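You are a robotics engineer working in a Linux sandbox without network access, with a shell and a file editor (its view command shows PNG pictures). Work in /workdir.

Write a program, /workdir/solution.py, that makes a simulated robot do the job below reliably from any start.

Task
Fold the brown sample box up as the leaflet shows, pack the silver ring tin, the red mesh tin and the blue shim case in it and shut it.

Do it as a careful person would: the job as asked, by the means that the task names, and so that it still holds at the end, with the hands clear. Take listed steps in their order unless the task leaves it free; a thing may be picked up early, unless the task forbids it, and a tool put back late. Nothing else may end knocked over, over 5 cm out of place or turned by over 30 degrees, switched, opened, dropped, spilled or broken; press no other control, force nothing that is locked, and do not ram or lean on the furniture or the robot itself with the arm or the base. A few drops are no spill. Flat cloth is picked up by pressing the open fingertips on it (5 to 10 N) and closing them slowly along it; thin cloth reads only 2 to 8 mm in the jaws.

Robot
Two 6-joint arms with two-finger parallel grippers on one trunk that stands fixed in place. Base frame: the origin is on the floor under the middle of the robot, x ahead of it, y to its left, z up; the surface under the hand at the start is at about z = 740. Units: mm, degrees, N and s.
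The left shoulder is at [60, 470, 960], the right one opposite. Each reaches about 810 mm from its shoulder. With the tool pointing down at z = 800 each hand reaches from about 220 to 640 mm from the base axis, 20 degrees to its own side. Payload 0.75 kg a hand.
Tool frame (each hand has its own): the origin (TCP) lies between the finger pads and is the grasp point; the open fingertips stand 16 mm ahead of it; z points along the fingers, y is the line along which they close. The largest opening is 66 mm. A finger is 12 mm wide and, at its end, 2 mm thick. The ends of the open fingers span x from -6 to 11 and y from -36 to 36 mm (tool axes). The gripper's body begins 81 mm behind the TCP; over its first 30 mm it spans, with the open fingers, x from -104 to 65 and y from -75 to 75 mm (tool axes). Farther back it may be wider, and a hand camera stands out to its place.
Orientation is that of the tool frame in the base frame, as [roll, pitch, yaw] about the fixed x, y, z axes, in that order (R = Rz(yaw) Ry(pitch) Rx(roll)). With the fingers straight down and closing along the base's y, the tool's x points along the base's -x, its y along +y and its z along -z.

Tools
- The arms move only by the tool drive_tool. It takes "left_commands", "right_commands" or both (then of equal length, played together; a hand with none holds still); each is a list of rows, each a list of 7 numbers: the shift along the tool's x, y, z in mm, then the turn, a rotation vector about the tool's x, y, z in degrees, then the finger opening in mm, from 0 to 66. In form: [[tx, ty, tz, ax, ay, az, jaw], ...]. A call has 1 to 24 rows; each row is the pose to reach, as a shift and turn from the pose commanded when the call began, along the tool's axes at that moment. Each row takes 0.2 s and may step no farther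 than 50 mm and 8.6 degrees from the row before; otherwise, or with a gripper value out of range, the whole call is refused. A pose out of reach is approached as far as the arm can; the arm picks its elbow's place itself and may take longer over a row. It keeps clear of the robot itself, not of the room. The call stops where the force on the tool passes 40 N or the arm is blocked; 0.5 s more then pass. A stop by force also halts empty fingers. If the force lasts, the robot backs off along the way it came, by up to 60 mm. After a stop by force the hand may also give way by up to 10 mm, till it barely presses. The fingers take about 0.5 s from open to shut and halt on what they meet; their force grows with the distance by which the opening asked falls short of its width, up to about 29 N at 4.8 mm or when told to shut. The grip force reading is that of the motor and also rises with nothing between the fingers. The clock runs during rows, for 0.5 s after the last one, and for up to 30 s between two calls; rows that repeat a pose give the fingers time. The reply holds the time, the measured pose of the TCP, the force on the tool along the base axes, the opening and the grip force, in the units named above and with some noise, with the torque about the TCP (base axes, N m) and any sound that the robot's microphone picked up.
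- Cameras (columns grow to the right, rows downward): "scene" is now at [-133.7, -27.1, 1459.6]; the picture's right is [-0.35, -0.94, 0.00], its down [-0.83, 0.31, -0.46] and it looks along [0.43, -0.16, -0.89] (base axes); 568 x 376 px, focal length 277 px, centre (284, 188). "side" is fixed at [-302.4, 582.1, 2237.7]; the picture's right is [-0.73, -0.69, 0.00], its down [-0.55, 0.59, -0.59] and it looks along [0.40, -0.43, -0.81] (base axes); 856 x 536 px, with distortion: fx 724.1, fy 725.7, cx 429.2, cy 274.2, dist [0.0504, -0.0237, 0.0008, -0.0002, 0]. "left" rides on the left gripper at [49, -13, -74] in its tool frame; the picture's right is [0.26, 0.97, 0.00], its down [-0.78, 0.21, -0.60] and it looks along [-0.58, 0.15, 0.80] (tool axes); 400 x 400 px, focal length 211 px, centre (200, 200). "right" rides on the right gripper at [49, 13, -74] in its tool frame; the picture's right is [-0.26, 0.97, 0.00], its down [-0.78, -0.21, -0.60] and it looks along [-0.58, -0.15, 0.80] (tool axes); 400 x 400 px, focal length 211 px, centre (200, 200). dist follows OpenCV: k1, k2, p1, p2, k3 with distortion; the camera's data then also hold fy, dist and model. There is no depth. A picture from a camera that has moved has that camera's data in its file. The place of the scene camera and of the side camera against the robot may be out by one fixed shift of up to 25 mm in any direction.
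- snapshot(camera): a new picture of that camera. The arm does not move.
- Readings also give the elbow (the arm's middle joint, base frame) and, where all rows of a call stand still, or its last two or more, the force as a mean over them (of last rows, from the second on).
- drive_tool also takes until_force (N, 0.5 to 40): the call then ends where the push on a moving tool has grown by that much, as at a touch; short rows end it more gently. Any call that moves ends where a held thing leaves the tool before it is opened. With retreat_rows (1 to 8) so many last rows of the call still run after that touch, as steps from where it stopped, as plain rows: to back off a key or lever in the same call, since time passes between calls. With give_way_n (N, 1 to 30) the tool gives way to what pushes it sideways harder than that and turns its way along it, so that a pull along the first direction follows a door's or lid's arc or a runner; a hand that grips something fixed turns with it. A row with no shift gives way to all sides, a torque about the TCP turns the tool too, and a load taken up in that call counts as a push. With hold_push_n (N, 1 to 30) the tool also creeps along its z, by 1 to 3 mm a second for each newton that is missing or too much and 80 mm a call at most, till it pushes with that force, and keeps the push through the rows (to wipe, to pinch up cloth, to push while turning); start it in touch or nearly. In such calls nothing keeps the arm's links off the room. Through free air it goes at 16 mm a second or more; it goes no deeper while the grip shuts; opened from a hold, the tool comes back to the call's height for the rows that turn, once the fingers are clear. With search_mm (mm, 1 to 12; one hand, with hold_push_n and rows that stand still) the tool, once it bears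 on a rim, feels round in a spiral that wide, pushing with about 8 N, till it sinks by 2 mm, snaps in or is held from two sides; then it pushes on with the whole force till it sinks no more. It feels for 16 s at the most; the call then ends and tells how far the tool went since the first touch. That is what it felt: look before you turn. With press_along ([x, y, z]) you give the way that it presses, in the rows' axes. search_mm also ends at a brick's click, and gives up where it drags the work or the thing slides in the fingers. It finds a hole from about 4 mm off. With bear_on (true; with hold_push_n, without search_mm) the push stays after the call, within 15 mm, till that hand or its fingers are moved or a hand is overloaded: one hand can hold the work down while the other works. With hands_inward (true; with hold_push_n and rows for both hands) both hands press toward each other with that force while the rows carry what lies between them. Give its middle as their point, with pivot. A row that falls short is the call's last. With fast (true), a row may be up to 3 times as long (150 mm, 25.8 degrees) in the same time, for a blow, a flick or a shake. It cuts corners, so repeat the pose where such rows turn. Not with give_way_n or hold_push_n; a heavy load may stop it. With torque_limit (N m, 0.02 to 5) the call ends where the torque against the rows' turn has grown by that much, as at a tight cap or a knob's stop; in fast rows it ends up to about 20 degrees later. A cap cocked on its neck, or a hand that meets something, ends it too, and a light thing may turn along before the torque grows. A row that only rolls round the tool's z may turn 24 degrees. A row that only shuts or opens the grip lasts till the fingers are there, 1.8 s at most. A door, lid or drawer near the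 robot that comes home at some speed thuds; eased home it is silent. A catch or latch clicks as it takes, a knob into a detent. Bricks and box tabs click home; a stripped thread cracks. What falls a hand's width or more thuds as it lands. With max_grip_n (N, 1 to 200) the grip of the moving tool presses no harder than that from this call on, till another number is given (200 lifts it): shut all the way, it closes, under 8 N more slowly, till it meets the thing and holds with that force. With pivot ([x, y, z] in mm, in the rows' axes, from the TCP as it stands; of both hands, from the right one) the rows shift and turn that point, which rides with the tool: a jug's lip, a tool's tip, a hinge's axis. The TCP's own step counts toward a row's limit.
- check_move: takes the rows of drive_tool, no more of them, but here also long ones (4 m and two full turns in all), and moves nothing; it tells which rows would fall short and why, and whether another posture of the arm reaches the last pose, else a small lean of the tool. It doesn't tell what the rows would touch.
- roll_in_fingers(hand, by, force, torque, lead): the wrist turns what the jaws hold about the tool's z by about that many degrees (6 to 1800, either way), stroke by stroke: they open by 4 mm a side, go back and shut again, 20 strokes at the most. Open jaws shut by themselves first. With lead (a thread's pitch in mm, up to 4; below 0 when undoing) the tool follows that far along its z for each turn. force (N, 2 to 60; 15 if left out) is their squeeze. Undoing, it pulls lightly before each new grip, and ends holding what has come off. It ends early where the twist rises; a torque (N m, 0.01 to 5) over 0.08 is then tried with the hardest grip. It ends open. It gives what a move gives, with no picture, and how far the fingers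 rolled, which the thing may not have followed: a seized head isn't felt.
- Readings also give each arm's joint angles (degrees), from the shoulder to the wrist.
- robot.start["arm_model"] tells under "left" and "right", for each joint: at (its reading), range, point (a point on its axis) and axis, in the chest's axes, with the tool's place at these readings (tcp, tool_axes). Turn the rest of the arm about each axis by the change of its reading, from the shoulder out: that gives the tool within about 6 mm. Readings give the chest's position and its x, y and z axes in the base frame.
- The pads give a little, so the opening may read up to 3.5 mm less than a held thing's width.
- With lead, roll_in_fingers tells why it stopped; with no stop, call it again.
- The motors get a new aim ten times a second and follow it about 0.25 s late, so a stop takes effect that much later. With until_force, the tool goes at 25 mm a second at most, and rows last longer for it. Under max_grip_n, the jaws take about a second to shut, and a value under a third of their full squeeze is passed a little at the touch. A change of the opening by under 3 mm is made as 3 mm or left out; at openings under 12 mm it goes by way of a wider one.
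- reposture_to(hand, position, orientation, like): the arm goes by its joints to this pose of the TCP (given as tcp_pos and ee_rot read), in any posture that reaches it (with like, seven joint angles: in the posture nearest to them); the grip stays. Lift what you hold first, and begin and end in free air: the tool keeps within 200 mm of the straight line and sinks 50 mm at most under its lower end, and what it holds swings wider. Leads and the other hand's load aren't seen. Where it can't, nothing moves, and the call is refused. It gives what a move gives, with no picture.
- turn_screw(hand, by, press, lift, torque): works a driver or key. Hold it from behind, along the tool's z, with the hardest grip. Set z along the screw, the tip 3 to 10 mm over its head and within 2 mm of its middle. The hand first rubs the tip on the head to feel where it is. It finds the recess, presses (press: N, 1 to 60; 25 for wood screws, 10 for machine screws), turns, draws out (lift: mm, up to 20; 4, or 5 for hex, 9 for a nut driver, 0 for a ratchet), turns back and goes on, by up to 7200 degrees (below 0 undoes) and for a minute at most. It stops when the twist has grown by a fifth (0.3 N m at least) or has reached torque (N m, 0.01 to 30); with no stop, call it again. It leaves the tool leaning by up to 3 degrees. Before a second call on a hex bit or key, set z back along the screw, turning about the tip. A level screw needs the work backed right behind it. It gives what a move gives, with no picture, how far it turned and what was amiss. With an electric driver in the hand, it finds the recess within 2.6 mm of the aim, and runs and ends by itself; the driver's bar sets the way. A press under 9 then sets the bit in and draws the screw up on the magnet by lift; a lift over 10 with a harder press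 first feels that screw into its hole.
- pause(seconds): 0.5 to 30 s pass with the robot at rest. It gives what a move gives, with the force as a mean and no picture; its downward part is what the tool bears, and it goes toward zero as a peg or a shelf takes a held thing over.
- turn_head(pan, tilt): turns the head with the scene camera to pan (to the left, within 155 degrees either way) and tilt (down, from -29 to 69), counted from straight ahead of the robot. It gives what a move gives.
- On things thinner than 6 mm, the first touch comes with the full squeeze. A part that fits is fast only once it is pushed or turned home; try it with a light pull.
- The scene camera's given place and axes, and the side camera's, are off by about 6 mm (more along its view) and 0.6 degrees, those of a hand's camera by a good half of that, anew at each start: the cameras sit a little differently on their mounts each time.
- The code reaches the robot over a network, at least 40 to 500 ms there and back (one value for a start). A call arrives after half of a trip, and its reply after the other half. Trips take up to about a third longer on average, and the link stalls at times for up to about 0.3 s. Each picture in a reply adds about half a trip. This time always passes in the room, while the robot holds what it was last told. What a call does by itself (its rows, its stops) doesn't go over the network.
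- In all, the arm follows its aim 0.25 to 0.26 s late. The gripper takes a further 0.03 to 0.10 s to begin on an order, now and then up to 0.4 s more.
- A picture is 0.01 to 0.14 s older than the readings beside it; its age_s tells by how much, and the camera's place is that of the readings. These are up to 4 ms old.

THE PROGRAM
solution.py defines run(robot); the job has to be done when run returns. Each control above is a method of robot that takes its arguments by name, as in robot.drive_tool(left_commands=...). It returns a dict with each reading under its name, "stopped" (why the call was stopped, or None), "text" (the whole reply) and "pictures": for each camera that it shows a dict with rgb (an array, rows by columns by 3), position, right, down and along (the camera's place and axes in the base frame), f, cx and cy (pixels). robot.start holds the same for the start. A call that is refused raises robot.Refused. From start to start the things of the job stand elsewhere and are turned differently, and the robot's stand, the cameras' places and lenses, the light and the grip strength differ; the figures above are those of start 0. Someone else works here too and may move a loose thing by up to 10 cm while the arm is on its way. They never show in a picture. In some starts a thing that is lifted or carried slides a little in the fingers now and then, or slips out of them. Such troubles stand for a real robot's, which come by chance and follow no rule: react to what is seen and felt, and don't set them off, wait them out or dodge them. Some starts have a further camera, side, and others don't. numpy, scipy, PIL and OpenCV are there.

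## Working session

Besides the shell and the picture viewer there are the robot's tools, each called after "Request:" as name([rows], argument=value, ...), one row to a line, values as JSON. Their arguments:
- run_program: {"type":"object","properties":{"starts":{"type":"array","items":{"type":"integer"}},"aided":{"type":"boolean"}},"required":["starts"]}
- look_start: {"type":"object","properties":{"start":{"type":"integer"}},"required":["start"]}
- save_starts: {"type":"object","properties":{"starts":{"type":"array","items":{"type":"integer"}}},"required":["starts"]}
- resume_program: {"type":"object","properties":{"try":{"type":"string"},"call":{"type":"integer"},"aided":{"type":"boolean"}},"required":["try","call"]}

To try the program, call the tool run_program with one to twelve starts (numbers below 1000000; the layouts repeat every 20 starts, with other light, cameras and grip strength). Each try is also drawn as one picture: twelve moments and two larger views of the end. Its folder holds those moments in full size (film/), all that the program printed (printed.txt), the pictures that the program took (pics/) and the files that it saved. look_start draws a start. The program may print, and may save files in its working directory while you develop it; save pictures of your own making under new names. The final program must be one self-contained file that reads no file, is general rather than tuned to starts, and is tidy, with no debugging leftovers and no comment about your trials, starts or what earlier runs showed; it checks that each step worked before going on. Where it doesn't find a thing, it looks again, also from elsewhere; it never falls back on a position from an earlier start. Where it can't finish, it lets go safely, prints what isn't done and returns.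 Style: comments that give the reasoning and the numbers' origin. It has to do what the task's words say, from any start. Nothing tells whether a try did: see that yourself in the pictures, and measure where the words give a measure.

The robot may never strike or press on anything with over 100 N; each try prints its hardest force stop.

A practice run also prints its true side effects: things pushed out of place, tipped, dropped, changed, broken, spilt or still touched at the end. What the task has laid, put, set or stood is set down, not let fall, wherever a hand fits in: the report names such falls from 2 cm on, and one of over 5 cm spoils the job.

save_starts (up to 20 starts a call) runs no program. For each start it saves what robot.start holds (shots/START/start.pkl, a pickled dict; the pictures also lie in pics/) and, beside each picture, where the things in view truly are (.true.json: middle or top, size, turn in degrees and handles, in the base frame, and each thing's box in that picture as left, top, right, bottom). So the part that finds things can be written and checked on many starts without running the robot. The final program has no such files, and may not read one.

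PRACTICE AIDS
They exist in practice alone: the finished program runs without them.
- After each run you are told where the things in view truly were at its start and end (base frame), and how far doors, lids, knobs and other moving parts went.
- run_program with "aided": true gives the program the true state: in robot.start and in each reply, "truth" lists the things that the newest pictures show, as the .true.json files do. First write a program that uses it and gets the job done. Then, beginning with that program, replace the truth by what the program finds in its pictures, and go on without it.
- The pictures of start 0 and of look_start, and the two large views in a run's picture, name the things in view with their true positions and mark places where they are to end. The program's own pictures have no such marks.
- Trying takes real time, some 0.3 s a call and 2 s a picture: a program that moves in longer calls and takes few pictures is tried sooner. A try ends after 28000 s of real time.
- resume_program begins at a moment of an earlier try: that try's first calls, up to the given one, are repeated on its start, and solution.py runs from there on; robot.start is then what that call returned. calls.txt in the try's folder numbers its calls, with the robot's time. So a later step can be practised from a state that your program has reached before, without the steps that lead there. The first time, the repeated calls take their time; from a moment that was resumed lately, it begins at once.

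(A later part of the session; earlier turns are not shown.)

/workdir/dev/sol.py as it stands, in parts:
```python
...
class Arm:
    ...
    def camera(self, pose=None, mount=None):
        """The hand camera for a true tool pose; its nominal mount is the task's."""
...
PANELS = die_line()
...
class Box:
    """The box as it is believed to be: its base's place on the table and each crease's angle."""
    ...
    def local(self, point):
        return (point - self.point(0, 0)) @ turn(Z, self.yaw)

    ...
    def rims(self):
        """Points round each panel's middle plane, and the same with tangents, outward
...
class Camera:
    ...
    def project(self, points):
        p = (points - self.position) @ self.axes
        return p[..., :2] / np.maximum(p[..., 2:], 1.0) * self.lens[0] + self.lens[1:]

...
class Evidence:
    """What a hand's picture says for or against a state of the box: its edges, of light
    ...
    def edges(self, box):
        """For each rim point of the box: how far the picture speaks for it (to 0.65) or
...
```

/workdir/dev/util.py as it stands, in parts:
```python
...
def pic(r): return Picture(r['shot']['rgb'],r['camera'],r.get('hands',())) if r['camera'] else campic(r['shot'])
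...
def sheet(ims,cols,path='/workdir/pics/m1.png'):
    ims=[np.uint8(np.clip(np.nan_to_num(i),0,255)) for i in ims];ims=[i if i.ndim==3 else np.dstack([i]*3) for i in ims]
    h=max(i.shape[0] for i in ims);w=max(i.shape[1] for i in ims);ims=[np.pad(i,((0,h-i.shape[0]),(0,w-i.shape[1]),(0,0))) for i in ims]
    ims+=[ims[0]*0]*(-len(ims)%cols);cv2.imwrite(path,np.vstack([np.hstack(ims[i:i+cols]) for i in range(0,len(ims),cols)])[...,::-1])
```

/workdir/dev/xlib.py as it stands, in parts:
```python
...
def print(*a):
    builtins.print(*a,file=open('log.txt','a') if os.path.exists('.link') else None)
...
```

```bash
cd /workdir; for s in 1 2 3 5 6; do echo "== $s"; awk '/###### 11/,/###### 12/' runs/059_start$s/log.txt | grep -E "held|gauge|homed" | sed -E 's/ F \[[^]]*\]//; s/(front|inner|lbe|lfe|ls|rbe|rfe|rs|top)=[-0-9]+\?? ?//g' | cut -c1-170; awk '/###### 17/,0' runs/059_start$s/log.txt | grep -E "over|nested|alone|lower|tuck l|homed l|pressed|off|gauge" | head -14 | sed -E 's/ F \[[^]]*\]//; s/(front|inner|lbe|lfe|ls|rbe|rfe|rs|top)=[-0-9]+\?? ?//g'| cut -c1-170; done
```

```text
== 1
[356] homed l tip [207.3  35.7  33.6] err [-10.    2.9  -2.6] jaw 40.3 T[309, -184, 759] 50 t15 back=15 flap=142 lw=97 
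[357] held l tip [175.8  42.6  37.1] err [-41.5   9.8   0.9] jaw 39.7 T[309, -184, 759] 50 t15 back=15 flap=76 lw=97 
[362] gauge {'back': (15, 16, 16.4), 'flap': (68, 65, 58.4)} 
[465] gauge {'back': (45, 45, 45.9)} 
[471] over l tip [  3.2   0.5 167.5] err [-2.8  0.5 -1.6] jaw 60.2 T[299, -11, 742] 10 t0 back=46? flap=59 lw=97 lid=23 rw=98 
[472] nested l tip [ 17.3   0.  155.3] err [-6.4  0.  -4.5] jaw 24.0 T[299, -11, 741] 10 t0 back=46? flap=81 lw=97 lid=24 rw=98 
[475] alone l tip [ 17.4   0.4 155.4] err [-6.2  0.4 -4.4] jaw 24.0 T[299, -11, 741] 10 t0 back=91 flap=82 lw=97 lid=24 rw=98 
[476] lower l tip [-43.1   2.8  86.6] err [ 0.2  2.8 -4.1] jaw 27.2 T[299, -11, 741] 10 t0 back=91? flap=76 lw=97 lid=68 rw=98 
[481] tuck l tip [-28.2   3.6  75.8] err [ 2.1  3.6 -4.4] jaw 43.2 T[292, -11, 741] 9 t0 back=88 flap=122 lw=97 lid=70 rw=98 
[485] homed l tip [-27.1   4.3  75.9] err [ 3.1  4.3 -4.3] jaw 43.2 T[291, -10, 742] 9 t0 back=86 flap=122 lw=97 lid=72 rw=98 
[486] tuck l tip [-28.2   1.8  61.8] err [8.  1.8 2.1] jaw 43.5 T[291, -11, 741] 10 t0 back=86 flap=126 lw=97 lid=79 rw=98? 
[490] homed l tip [-29.8   3.2  58.2] err [ 6.4  3.2 -1.5] jaw 44.2 T[291, -10, 741] 10 t0 back=87 flap=126 lw=96 lid=81 rw=98? 
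[491] pressed l tip [-46.5   4.   46.7] err [ 3.5  4.  -0.5] jaw 61.8 T[291, -12, 741] 10 t0 back=90 flap=88 lw=96 lid=93 rw=98? 
[494] off l tip [-50.8   1.6 104.1] err [-0.8  1.6 -3.1] jaw 61.8 T[291, -12, 741] 10 t0 back=87 flap=88 lw=96 lid=91 rw=98? 
[500] gauge {'back': (88, 90, 86.9), 'lid': (90, 90, 90.9)} 
== 2
[333] homed l tip [201.1  37.4  39.2] err [-17.6   4.3   1.5] jaw 40.7 T[318, -175, 759] 51 t15 back=15 flap=147 lw=96 
[334] held l tip [166.7  45.9  43.4] err [-52.   12.8   5.8] jaw 40.3 T[318, -175, 759] 51 t15 back=15 flap=72 lw=96 
[340] gauge {'back': (15, 15, 16.2), 'flap': (68, 62, 62.3)} 
[470] gauge {'back': (47, 44, 45.9)} 
[476] over l tip [  2.    0.2 168.3] err [-4.4  0.2 -1.3] jaw 60.1 T[299, -6, 742] 11 t0 back=46? flap=62 lw=96 lid=23 rw=103 
[477] nested l tip [ 17.6   0.1 156.5] err [-6.1  0.1 -3.6] jaw 25.6 T[299, -5, 741] 11 t0 back=46? flap=77 lw=96 lid=22 rw=103 
[480] alone l tip [ 18.1   0.4 156.8] err [-5.5  0.4 -3.3] jaw 25.6 T[299, -5, 741] 12 t0 back=91 flap=78 lw=96 lid=22 rw=103 
[481] lower l tip [-43.7   2.5  87.9] err [-0.2  2.5 -3. ] jaw 28.4 T[299, -5, 741] 12 t0 back=91? flap=74 lw=96 lid=67 rw=103 
[486] tuck l tip [-30.1   1.8  77. ] err [ 0.2  1.8 -3.2] jaw 44.3 T[294, -7, 741] 11 t0 back=88 flap=120 lw=96 lid=70 rw=103 
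[490] homed l tip [-28.4   1.4  76.7] err [ 1.8  1.4 -3.5] jaw 43.9 T[292, -7, 741] 11 t0 back=87 flap=121 lw=96 lid=70 rw=103 
[491] tuck l tip [-27.1   1.5  62.2] err [9.1 1.5 2.6] jaw 44.3 T[292, -7, 741] 11 t0 back=85 flap=128 lw=96? lid=78 rw=103 
[495] homed l tip [-29.4   2.2  59.1] err [ 6.8  2.2 -0.5] jaw 45.0 T[292, -7, 741] 11 t0 back=87 flap=128 lw=96? lid=78 rw=103 
[496] pressed l tip [-46.7   3.3  46.5] err [ 3.3  3.3 -0.7] jaw 61.6 T[289, -8, 741] 11 t0 back=91 flap=88 lw=96 lid=92 rw=103? 
[499] off l tip [-50.1   1.5 103.3] err [-0.1  1.5 -3.9] jaw 61.6 T[289, -9, 741] 11 t0 back=87 flap=88 lw=96 lid=92 rw=103? 
[505] gauge {'back': (88, 90, 87.0), 'lid': (90, 91, 91.6)} 
== 3
[377] homed l tip [202.2  37.5  34.8] err [-15.    4.7  -1.4] jaw 40.3 T[318, -170, 769] 50 t23 back=21 flap=146 lw=90 
[378] held l tip [175.3  43.1  38.2] err [-41.9  10.3   2. ] jaw 39.9 T[318, -170, 769] 50 t23 back=21 flap=74 lw=90 
[383] gauge {'back': (22, 22, 20.4), 'flap': (68, 48, 57.2)} BAD
[391] homed l tip [210.5  35.8  34.8] err [-4.6  2.7 -1.2] jaw 39.9 T[319, -170, 769] 50 t22 back=21 flap=142 lw=90 
[392] held l tip [209.6  35.5  34.6] err [-5.5  2.4 -1.4] jaw 40.3 T[319, -170, 769] 50 t22 back=21 flap=143 lw=90 
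[398] gauge {'back': (22, 22, 21.0), 'flap': (75, 80, 80.8)} 
[499] gauge {'back': (49, 49, 45.6)} 
[505] over l tip [  1.    0.7 164.5] err [-3.   0.7 -0.7] jaw 60.4 T[300, -4, 742] 11 t0 back=46? flap=81 lw=90 lid=22 rw=92 
[506] nested l tip [ 17.3  -0.4 155.8] err [-6.5 -0.4 -2. ] jaw 22.8 T[300, -3, 741] 11 t0 back=46? flap=91 lw=90 lid=22 rw=92 
[509] alone l tip [ 17.8   0.5 155.3] err [-6.   0.5 -2.5] jaw 22.0 T[299, -3, 741] 11 t0 back=91 flap=96 lw=90 lid=22 rw=92 
[510] lower l tip [-43.7   1.8  87.6] err [-1.9  1.8 -1.8] jaw 25.5 T[300, -3, 741] 11 t0 back=91? flap=89 lw=90 lid=66 rw=92 
[515] tuck l tip [-26.    3.2  79.6] err [ 4.2  3.2 -0.6] jaw 44.5 T[294, -4, 741] 10 t0 back=90 flap=125 lw=90 lid=64 rw=92 
[519] homed l tip [-23.2   2.9  78.6] err [ 7.1  2.9 -1.6] jaw 44.5 T[294, -4, 741] 10 t0 back=87 flap=127 lw=90 lid=66 rw=92 
[520] tuck l tip [-26.9   2.9  62.6] err [9.3 2.9 3. ] jaw 44.8 T[294, -4, 741] 10 t0 back=87 flap=129 lw=90 lid=76 rw=92? 
[524] homed l tip [-28.    2.7  58.4] err [ 8.2  2.7 -1.2] jaw 46.0 T[294, -4, 741] 10 t0 back=86 flap=128 lw=90 lid=80 rw=92? 
[525] pressed l tip [-46.    4.2  46.7] err [ 4.   4.2 -0.5] jaw 61.6 T[292, -7, 741] 10 t0 back=90 flap=88 lw=90 lid=92 rw=92? 
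[528] off l tip [-48.    0.3 106. ] err [ 2.   0.3 -1.2] jaw 61.9 T[292, -8, 741] 10 t0 back=82 flap=81 lw=90 lid=65 rw=92 
[536] gauge {'back': (88, 80, 55.1), 'lid': (90, 38, 59.3)} BAD
[542] gauge {'back': (80, 72, 52.7)} BAD
[548] over l tip [ -5.9  -0.8 164.2] err [-9.  -0.8  1.1] jaw 59.7 T[299, -5, 741] 12 t0 back=53? flap=81 lw=90 lid=59 rw=92 
== 5
[345] homed l tip [188.8  41.1  37.1] err [-28.5   8.3   0.9] jaw 40.2 T[315, -181, 760] 50 t16 back=16 flap=135 lw=95 
[346] held l tip [169.6  44.3  40.2] err [-47.7  11.5   4. ] jaw 40.6 T[315, -181, 760] 50 t16 back=16 flap=72 lw=95 
[351] gauge {'back': (15, 15, 16.1), 'flap': (68, 63, 61.9)} 
[476] gauge {'back': (46, 46, 45.8)} 
[482] over l tip [  1.7   3.  164.6] err [-4.6  3.  -5. ] jaw 60.2 T[302, -10, 742] 11 t0 back=46? flap=62 lw=95 lid=24 rw=103 
[483] nested l tip [ 18.   -0.7 156.7] err [-5.7 -0.7 -3.3] jaw 25.2 T[302, -9, 741] 11 t0 back=46? flap=70 lw=95 lid=22 rw=103 
[486] alone l tip [ 18.7  -0.1 156.9] err [-5.  -0.1 -3.1] jaw 24.8 T[302, -9, 741] 11 t0 back=91 flap=73 lw=95 lid=22 rw=103 
[487] lower l tip [-44.1   1.   87. ] err [-0.7  1.  -3.9] jaw 28.0 T[302, -9, 741] 11 t0 back=91? flap=72 lw=95 lid=68 rw=103 
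[492] tuck l tip [-30.6   1.5  76.4] err [-0.3  1.5 -3.7] jaw 44.1 T[296, -11, 741] 10 t0 back=88 flap=119 lw=95 lid=71 rw=103 
[496] homed l tip [-27.8   3.2  75.8] err [ 2.4  3.2 -4.4] jaw 43.8 T[296, -10, 741] 10 t0 back=86 flap=121 lw=95 lid=71 rw=103 
[497] tuck l tip [-27.7   2.   61.7] err [8.5 2.  2.1] jaw 43.8 T[296, -10, 741] 10 t0 back=86 flap=128 lw=95 lid=79 rw=103? 
[501] homed l tip [-29.5   2.6  58.5] err [ 6.7  2.6 -1.2] jaw 44.8 T[296, -10, 741] 10 t0 back=86 flap=127 lw=95 lid=80 rw=103? 
[502] pressed l tip [-45.5   2.6  46.4] err [ 4.4  2.6 -0.8] jaw 61.9 T[294, -11, 741] 10 t0 back=90 flap=88 lw=95 lid=92 rw=103? 
[505] off l tip [-51.5   0.9 102.3] err [-1.5  0.9 -4.9] jaw 61.9 T[294, -12, 741] 10 t0 back=87 flap=87 lw=95 lid=92 rw=103? 
[511] gauge {'back': (88, 90, 87.0), 'lid': (90, 91, 92.4)} 
== 6
[368] homed l tip [210.8  35.4  37.3] err [-6.5  2.6  1.1] jaw 40.9 T[317, -181, 762] 51 t17 back=17 flap=128 lw=96 
[369] held l tip [205.6  35.1  38.7] err [-11.6   2.3   2.5] jaw 40.7 T[317, -181, 762] 51 t17 back=17 flap=134 lw=96 
[374] gauge {'back': (16, 18, 17.4), 'flap': (68, 76, 78.9)} 
[477] gauge {'back': (40, 46, 45.8)} 
[483] over l tip [ -0.5  -1.3 166.6] err [-5.1 -1.3  0.2] jaw 60.2 T[296, -3, 742] 11 t0 back=46? flap=79 lw=96 lid=22 rw=96 
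[484] nested l tip [ 17.2  -0.2 155.4] err [-6.5 -0.2 -3. ] jaw 23.2 T[295, -3, 741] 11 t0 back=46? flap=88 lw=96 lid=22 rw=96 
[487] alone l tip [ 17.6  -0.3 154.9] err [-6.1 -0.3 -3.5] jaw 22.2 T[295, -3, 741] 11 t0 back=91 flap=92 lw=96 lid=22 rw=96 
[488] lower l tip [-45.9   0.4  85.5] err [-3.6  0.4 -4.2] jaw 25.5 T[295, -2, 741] 11 t0 back=91? flap=84 lw=96 lid=68 rw=96 
[493] tuck l tip [-30.7   2.4  75.7] err [-0.4  2.4 -4.5] jaw 43.3 T[292, -2, 741] 10 t0 back=89 flap=119 lw=96 lid=71 rw=96 
[497] homed l tip [-28.6   3.1  75.8] err [ 1.7  3.1 -4.4] jaw 42.9 T[291, 0, 741] 11 t0 back=87 flap=119 lw=96 lid=72 rw=96 
[498] tuck l tip [-31.    1.7  60.2] err [5.2 1.7 0.6] jaw 43.1 T[291, -1, 741] 11 t0 back=86 flap=122 lw=96? lid=80 rw=96 
[502] homed l tip [-32.6   2.1  57.7] err [ 3.5  2.1 -2. ] jaw 43.5 T[291, -1, 741] 11 t0 back=87 flap=121 lw=96 lid=81 rw=96? 
[503] pressed l tip [-47.3   2.5  46.9] err [ 2.7  2.5 -0.3] jaw 62.1 T[288, -2, 741] 11 t0 back=91 flap=88 lw=96 lid=92 rw=96? 
[506] off l tip [-50.2  -0.7 102.7] err [-0.2 -0.7 -4.5] jaw 62.1 T[288, -3, 741] 11 t0 back=87 flap=88 lw=96? lid=91 rw=96 
[512] gauge {'back': (88, 88, 86.9), 'lid': (90, 92, 90.8)} 
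```

```bash
cd /workdir; for s in 1 3 6; do echo "== $s"; awk '/###### 17/,0' runs/059_start$s/log.txt | grep -E "ridge|backstop|lower|tuck|homed|pressed|locate" | head -15 | sed -E 's/(front|inner|lbe|lfe|ls|rbe|rfe|rs|top|lw|rw)=[-0-9]+\?? ?//g'| cut -c1-170; done; awk '/###### 11/,/###### 12/' runs/059_start1/log.txt | sed -E 's/(front|inner|lbe|lfe|ls|rbe|rfe|rs|top|lw|rw)=[-0-9]+\?? ?//g'| cut -c1-170
```

```text
== 1
[465] locate [-1.4 -0.7  0.2] [302.2  -9.6  10.6] 0.98 121 T[296, -12, 741] 10 t0 back=46 flap=59 
[465] locate [-0. -0.  0.] [302.2  -9.6  10.6] 0.98 121 T[296, -12, 741] 10 t0 back=46 flap=59 
[469] ridge 20 1
[476] lower l tip [-43.1   2.8  86.6] err [ 0.2  2.8 -4.1] F [ 0.1 -1.7  3.7] jaw 27.2 T[299, -11, 741] 10 t0 back=91? flap=76 lid=68 
[476] backstop (35, 15)
[480] backstop r tip [77.9 -0.7 33.2] err [ 0.4 -0.7  0.2] F [ 0.4 -1.  -4.8] jaw 0.0 T[298, -11, 741] 10 t0 back=91 flap=76 lid=69 
[480] === saved backstop call 480 t 1575.0 T[298, -11, 741] 10 t0 back=91 flap=76 lid=69 
[481] tuck l tip [-28.2   3.6  75.8] err [ 2.1  3.6 -4.4] F [-5.4 -4.7  4.9] jaw 43.2 T[292, -11, 741] 9 t0 back=88 flap=122 lid=70 
[481] tuck r tip [73.4 -1.8 32.8] err [-3.1 -1.8 -0.2] F [15.1  4.7 -5.3] jaw 0.0 T[292, -11, 741] 9 t0 back=88 flap=122 lid=70 
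[485] homed l tip [-27.1   4.3  75.9] err [ 3.1  4.3 -4.3] F [-4.2  0.8  0.4] jaw 43.2 T[291, -10, 742] 9 t0 back=86 flap=122 lid=72 
[485] homed r tip [74.3 -0.5 33.5] err [-2.2 -0.5  0.5] F [ 5.7 -0.2 -2.8] jaw 0.0 T[291, -10, 742] 9 t0 back=86 flap=122 lid=72 
[486] tuck l tip [-28.2   1.8  61.8] err [8.  1.8 2.1] F [-4.   0.2  8.2] jaw 43.5 T[291, -11, 741] 10 t0 back=86 flap=126 lid=79 
[486] tuck r tip [74.1 -0.3 33.6] err [-2.4 -0.3  0.6] F [-0.2 -4.  -3. ] jaw 0.0 T[291, -11, 741] 10 t0 back=86 flap=126 lid=79 
[490] homed l tip [-29.8   3.2  58.2] err [ 6.4  3.2 -1.5] F [-0.3  1.8  5.7] jaw 44.2 T[291, -10, 741] 10 t0 back=87 flap=126 lid=81 
[490] homed r tip [73.6  3.1 34.4] err [-2.9  3.1  1.4] F [-1.6 -4.7  0. ] jaw 0.0 T[291, -10, 741] 10 t0 back=87 flap=126 lid=81 
== 3
[499] locate [ 0.2 -1.   0.5] [298.3  -6.2  11.9] 0.96 122 T[299, -4, 741] 11 t0 back=46 flap=81 lid=5 
[499] locate [-0. -0.  0.] [298.2  -6.2  11.9] 0.96 122 T[299, -4, 741] 11 t0 back=46 flap=81 lid=5 
[503] ridge 20 1
[510] lower l tip [-43.7   1.8  87.6] err [-1.9  1.8 -1.8] F [-0.1 -1.2  4.7] jaw 25.5 T[300, -3, 741] 11 t0 back=91? flap=89 lid=66 
[510] backstop (35, 15)
[514] backstop r tip [77.9 -0.6 32.5] err [ 0.4 -0.6 -0.5] F [11.5  5.9 -3.9] jaw 0.0 T[299, -3, 741] 11 t0 back=91 flap=88 lid=67 
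[514] === saved backstop call 514 t 1474.3 T[299, -3, 741] 11 t0 back=91 flap=88 lid=67 
[515] tuck l tip [-26.    3.2  79.6] err [ 4.2  3.2 -0.6] F [-3.9 -1.3  5.2] jaw 44.5 T[294, -4, 741] 10 t0 back=90 flap=125 lid=64 
[515] tuck r tip [72.7 -1.9 32.7] err [-3.8 -1.9 -0.3] F [ 8.9  1.8 -3.2] jaw 0.0 T[294, -4, 741] 10 t0 back=90 flap=125 lid=64 
[519] homed l tip [-23.2   2.9  78.6] err [ 7.1  2.9 -1.6] F [-3.1  4.8  3.6] jaw 44.5 T[294, -4, 741] 10 t0 back=87 flap=127 lid=66 
[519] homed r tip [73.9  2.6 36.3] err [-2.6  2.6  3.3] F [ 3.1 -0.9 -0.9] jaw 0.0 T[294, -4, 741] 10 t0 back=87 flap=127 lid=66 
[520] tuck l tip [-26.9   2.9  62.6] err [9.3 2.9 3. ] F [-4.2 -1.6  8.8] jaw 44.8 T[294, -4, 741] 10 t0 back=87 flap=129 lid=76 
[520] tuck r tip [74.3  2.8 36.4] err [-2.2  2.8  3.4] F [-0.2 -2.7 -1.4] jaw 0.0 T[294, -4, 741] 10 t0 back=87 flap=129 lid=76 
[524] homed l tip [-28.    2.7  58.4] err [ 8.2  2.7 -1.2] F [0.2 2.8 6.2] jaw 46.0 T[294, -4, 741] 10 t0 back=86 flap=128 lid=80 
[524] homed r tip [74.7  2.9 36.1] err [-1.8  2.9  3.1] F [-5.7 -5.1  2.3] jaw 0.0 T[294, -4, 741] 10 t0 back=86 flap=128 lid=80 
== 6
[477] locate [-0.  -0.2  0.2] [293.6  -4.3  11.1] 0.99 127 T[295, -4, 741] 11 t0 back=46 flap=79 
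[477] locate [0.3 0.1 0. ] [293.9  -4.2  11.1] 1.0 127 T[295, -4, 741] 11 t0 back=46 flap=79 
[481] ridge 20 1
[488] lower l tip [-45.9   0.4  85.5] err [-3.6  0.4 -4.2] F [ 0.3 -1.1  5. ] jaw 25.5 T[295, -2, 741] 11 t0 back=91? flap=84 lid=68 
[488] backstop (35, 15)
[492] backstop r tip [77.5 -1.  32.2] err [ 0.  -1.  -0.8] F [ 5.3  2.  -5.3] jaw 0.0 T[295, -2, 741] 11 t0 back=90 flap=83 lid=69 
[492] === saved backstop call 492 t 1372.9 T[295, -2, 741] 11 t0 back=90 flap=83 lid=69 
[493] tuck l tip [-30.7   2.4  75.7] err [-0.4  2.4 -4.5] F [-7.3  0.2  5.5] jaw 43.3 T[292, -2, 741] 10 t0 back=89 flap=119 lid=71 
[493] tuck r tip [74.8 -2.7 34.7] err [-1.7 -2.7  1.7] F [ 6.5 -1.  -5.3] jaw 0.0 T[292, -2, 741] 10 t0 back=89 flap=119 lid=71 
[497] homed l tip [-28.6   3.1  75.8] err [ 1.7  3.1 -4.4] F [-6.2  5.2  0.5] jaw 42.9 T[291, 0, 741] 11 t0 back=87 flap=119 lid=72 
[497] homed r tip [76.6  2.4 37.2] err [0.1 2.4 4.2] F [ 5.9 -1.9 -0.4] jaw 0.0 T[291, 0, 741] 11 t0 back=87 flap=119 lid=72 
[498] tuck l tip [-31.    1.7  60.2] err [5.2 1.7 0.6] F [-6.6 -0.3  7.5] jaw 43.1 T[291, -1, 741] 11 t0 back=86 flap=122 lid=80 
[498] tuck r tip [76.7  2.6 37.2] err [0.2 2.6 4.2] F [ 3.7 -3.3 -0.4] jaw 0.0 T[291, -1, 741] 11 t0 back=86 flap=122 lid=80 
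[502] homed l tip [-32.6   2.1  57.7] err [ 3.5  2.1 -2. ] F [-3.1 -3.7  4.4] jaw 43.5 T[291, -1, 741] 11 t0 back=87 flap=121 lid=81 
[502] homed r tip [76.1  3.4 36.1] err [-0.4  3.4  3.1] F [9.  2.3 1.7] jaw 0.0 T[291, -1, 741] 11 t0 back=87 flap=121 lid=81 
[347] ###### 11 the flap
[347] flap 30 -12 42 1
[351] under l tip [240.6  34.4  26.2] err [ 1.5 -0.2 -2.2] F [ 0.4  2.2 -3.6] jaw 65.6 T[307, -185, 741] 50 t0 back=15 
[353] pinned l tip [240.9  32.7  28.3] err [ 1.7 -1.9 -0. ] F [ 1.2 -6.8 -5.7] jaw 65.9 T[309, -184, 759] 50 t15 back=15 flap=23 
[354] folded l tip [235.1  34.   31.3] err [17.8  1.2 -5. ] F [ 9.6 -3.8 -1.1] jaw 40.6 T[309, -184, 759] 50 t15 back=15 flap=62 
[356] homed l tip [207.3  35.7  33.6] err [-10.    2.9  -2.6] F [ 6.3 -4.4 -0.3] jaw 40.3 T[309, -184, 759] 50 t15 back=15 flap=142 
[357] held l tip [175.8  42.6  37.1] err [-41.5   9.8   0.9] F [ 0.5 -2.3 -1.4] jaw 39.7 T[309, -184, 759] 50 t15 back=15 flap=76 
[358] released l tip [240.4  32.7  60.2] err [-10.4  -0.1  -1.4] F [-0.6  0.5 -4.8] jaw 39.7 T[309, -184, 759] 50 t15 back=15 flap=58 
[362] locate [1.6 2.1 0.2] [ 315.1 -179.4   50.1] 0.9 142 T[308, -186, 741] 50 t0 back=16 flap=58 
[362] gauge {'back': (15, 16, 16.4), 'flap': (68, 65, 58.4)} 
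[362] locate [-0.8 -3.2  0.4] [ 314.3 -182.6   50.5] 0.95 116 T[308, -186, 741] 50 t0 back=16 flap=58 
[362] === saved s11 call 362 t 1232.2 T[308, -186, 741] 50 t0 back=16 flap=58 
[362] ###### 12 the right wing
```

```bash
cd /workdir; cat dev/v3.py; grep -h "gauge.*BAD" runs/059_*/log.txt runs/057*/log.txt runs/058*/log.txt | cut -c1-150; for s in 1 2 3 5 6; do echo "== $s"; awk '/###### 8/,/###### 9/' runs/059_start$s/log.txt | grep -E "gauge|TROUBLE" | cut -c1-150; done
```

```text
from util import *
L=pickle.load(open('dev/snaplist.pkl','rb'))
def load(i):
    r=pickle.load(open(L[i][0],'rb'));true={k:t['now'] for k,t in r['T'].items() if 'now' in t}
    b=r['box'];return r,Box(*b.place,{**dict.fromkeys(PANELS,0.0),**true}),true
def draw(p,b,zoom=1):
    e=Evidence(p,b);s=e.edges(b);im=np.ascontiguousarray(p.rgb.copy());im[~e.open]*=0.5
    im=cv2.resize(im,None,fx=zoom,fy=zoom)
    for q,v in zip(p.camera.project(b.rims()[0]),s):
        if v: cv2.circle(im,tuple(np.int32(q*zoom).tolist()),1,(0,255,0) if v>0 else (255,0,0),-1)
    return im
if __name__=='__main__':
  C={2:{'right side':(0,60)},0:{'right side':(0,60)},1:{'right side':(0,60)},5:{'left side':(0,60)},3:{'right side':(0,110)},6:{'left side':(0,110)},
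   8:{'left side':(50,100),'left front ear':(-20,110)},10:{'right side':(50,100),'right front ear':(-20,110)},12:{'left side':(50,100),'left back ear':(-20,110)},14:{'right side':(50,100),'right back ear':(-20,110)},
   16:{'left side':(50,100),'left front ear':(-20,110)},18:{'right side':(50,100),'right front ear':(-20,110)},20:{'left side':(50,100),'left back ear':(-20,110)},22:{'right side':(50,100),'right back ear':(-20,110)},38:{'left side':(50,100)},39:{'right side':(50,100)}}
  for i in (29,35,36,42,43,44,49): C[i]={'front':(0,15),'top':(0,45)}
  for i in (37,45,47,50,51,52,53,54): C[i]={'front':(0,70),'top':(0,90)}
  for i in (55,56,65,68,74): C[i]={'front':(40,90),'top':(46,100),'inner':(0,110)}
  for i in (99,107,113): C[i]={'back':(0,27),'left wing':(0,120)}
  for i in (104,111,117): C[i]={'back':(0,27),'right wing':(0,120)}
  for i in (108,114): C[i]={'back':(0,27),'flap':(0,120)}
  for i in (112,118): C[i]={'back':(0,80),'lid':(-3,30)}
  ims=[]
  for i,rg in C.items():
    if sys.argv[1:] and str(i) not in sys.argv: continue
    r,b,true=load(i);p=pic(r);t=time.time()
    b0,share,n=fit_place(p,b);b0=b.but(b0.place,**{k:np.mean(v) for k,v in rg.items()})
    f=fit_angles(p,b0,rg);e=Evidence(p,b0)
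    print(i,{k:(round(true.get(k,0)),round(f.angles[k])) for k in rg},f.place-b0.place,round(e.support(b.but(f.place))),round(e.support(f)),round(e.faint,3),round(time.time()-t,1))
    ims.append(draw(p,f))
  sheet(ims[:12],4)
[178] gauge {'right side': (86, 78, 76.5), 'right front ear': (84, 91, 82.3)} BAD
[252] gauge {'front': (1, 15, 1.0), 'top': (24, 6, 18.1)} BAD
[245] gauge {'front': (0, 0, -0.0), 'top': (24, 28, 13.9)} BAD
[256] gauge {'front': (25, 35, 23.8), 'top': (54, 43, 49.6)} BAD
[264] gauge {'front': (52, 50, 51.5), 'top': (43, 56, 48.5)} BAD
[152] gauge {'left side': (86, 94, 76.6), 'left front ear': (84, 83, 84.1)} BAD
[241] gauge {'front': (0, 0, -0.0), 'top': (24, 30, 10.7)} BAD
[252] gauge {'front': (25, 0, 21.0), 'top': (54, 78, 40.7)} BAD
[260] gauge {'front': (52, 52, 51.7), 'top': (78, 48, 35.7)} BAD
[320] gauge {'back': (20, 22, 20.3), 'left wing': (93, 9, 1.3)} BAD
[383] gauge {'back': (22, 22, 20.4), 'flap': (68, 48, 57.2)} BAD
[536] gauge {'back': (88, 80, 55.1), 'lid': (90, 38, 59.3)} BAD
[542] gauge {'back': (80, 72, 52.7)} BAD
[254] gauge {'front': (0, 13, 0.4), 'top': (24, 7, 18.1)} BAD
[178] gauge {'left side': (86, 94, 77.3), 'left front ear': (84, 85, 84.2)} BAD
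[266] gauge {'front': (0, 0, 0.4), 'top': (24, 24, 17.4)} BAD
[277] gauge {'front': (25, 35, 22.2), 'top': (54, 36, 55.6)} BAD
== 1
[242] gauge {'front': (0, 1, 0.0), 'top': (0, 1, -0.0)} 
[252] gauge {'front': (1, 15, 1.0), 'top': (24, 6, 18.1)} BAD
[252] TROUBLE fold_front a pose is out of the right arm's reach T[445, -45, 741] 14 t0 inner=3 lbe=83 lfe=83 ls=87 rbe=86 rfe=82 rs=88 top=18
[265] gauge {'front': (15, 4, 0.8), 'top': (6, 15, 18.1)} 
[277] gauge {'front': (25, 30, 25.5), 'top': (54, 49, 54.0)} 
[285] gauge {'front': (52, 52, 51.3), 'top': (49, 48, 52.4)} 
== 2
[237] gauge {'front': (0, 0, 0.0), 'top': (0, 0, -0.0)} 
[245] gauge {'front': (0, 0, -0.0), 'top': (24, 28, 13.9)} BAD
[256] gauge {'front': (25, 35, 23.8), 'top': (54, 43, 49.6)} BAD
[264] gauge {'front': (52, 50, 51.5), 'top': (43, 56, 48.5)} BAD
== 3
[231] gauge {'front': (0, 0, 0.0), 'top': (0, 0, -0.0)} 
[241] gauge {'front': (0, 0, -0.0), 'top': (24, 30, 10.7)} BAD
[252] gauge {'front': (25, 0, 21.0), 'top': (54, 78, 40.7)} BAD
[260] gauge {'front': (52, 52, 51.7), 'top': (78, 48, 35.7)} BAD
== 5
[244] gauge {'front': (0, 0, 0.0), 'top': (0, 1, -0.0)} 
[254] gauge {'front': (0, 13, 0.4), 'top': (24, 7, 18.1)} BAD
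[265] gauge {'front': (25, 25, 22.0), 'top': (54, 54, 54.2)} 
[273] gauge {'front': (52, 50, 50.8), 'top': (54, 52, 51.4)} 
== 6
[256] gauge {'front': (0, 0, 0.0), 'top': (0, 2, -0.0)} 
[266] gauge {'front': (0, 0, 0.4), 'top': (24, 24, 17.4)} BAD
[277] gauge {'front': (25, 35, 22.2), 'top': (54, 36, 55.6)} BAD
[277] TROUBLE fold_front the front wall's top did not take a crease T[448, -43, 741] 17 t0 front=22 lbe=83 lfe=84 ls=87 rbe=86 rfe=83 rs=86 top=56
[289] gauge {'front': (35, 25, 21.8), 'top': (36, 49, 55.4)} 
[297] gauge {'front': (52, 52, 51.9), 'top': (49, 48, 54.3)} 
```

```bash
cd /workdir; cat > dev/v4.py <<'E'
from util import *
def load(run,n):
    r=pickle.load(open(f'runs/{run}/snap{n:04d}.pkl','rb'));true={k:t['now'] for k,t in r['T'].items() if 'now' in t}
    b=r['box'];return r,Box(*b.place,{**dict.fromkeys(PANELS,0.0),**true}),true
def draw(p,b,zoom=1):
    e=Evidence(p,b);s=e.edges(b);im=np.ascontiguousarray(p.rgb.copy());im[~e.open]*=0.5
    im=cv2.resize(im,None,fx=zoom,fy=zoom)
    for q,v in zip(p.camera.project(b.rims()[0]),s):
        if v: cv2.circle(im,tuple(np.int32(q*zoom).tolist()),1,(0,255,0) if v>0 else (255,0,0),-1)
    return im
if __name__=='__main__':
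    ims=[]
    for a in sys.argv[1:]:
        run,n=a.split(':');r,b,true=load(run,int(n));p=pic(r);ims.append(draw(p,b));print(a,b.local(p.camera.position))
    sheet(ims,3)
E
python3 dev/v4.py 059_start1:252 059_start3:241 059_start3:252 059_start6:277 059_start3:152 059_start3:383
```

```text
059_start1:252 [-167.94   29.51  135.8 ]
059_start3:241 [-167.33   32.6   142.16]
059_start3:252 [-99.54 -78.23 204.29]
059_start6:277 [-99.51 -78.62 203.42]
059_start3:152 [-85.69 124.42 204.63]
059_start3:383 [270.97  90.69 230.47]
```

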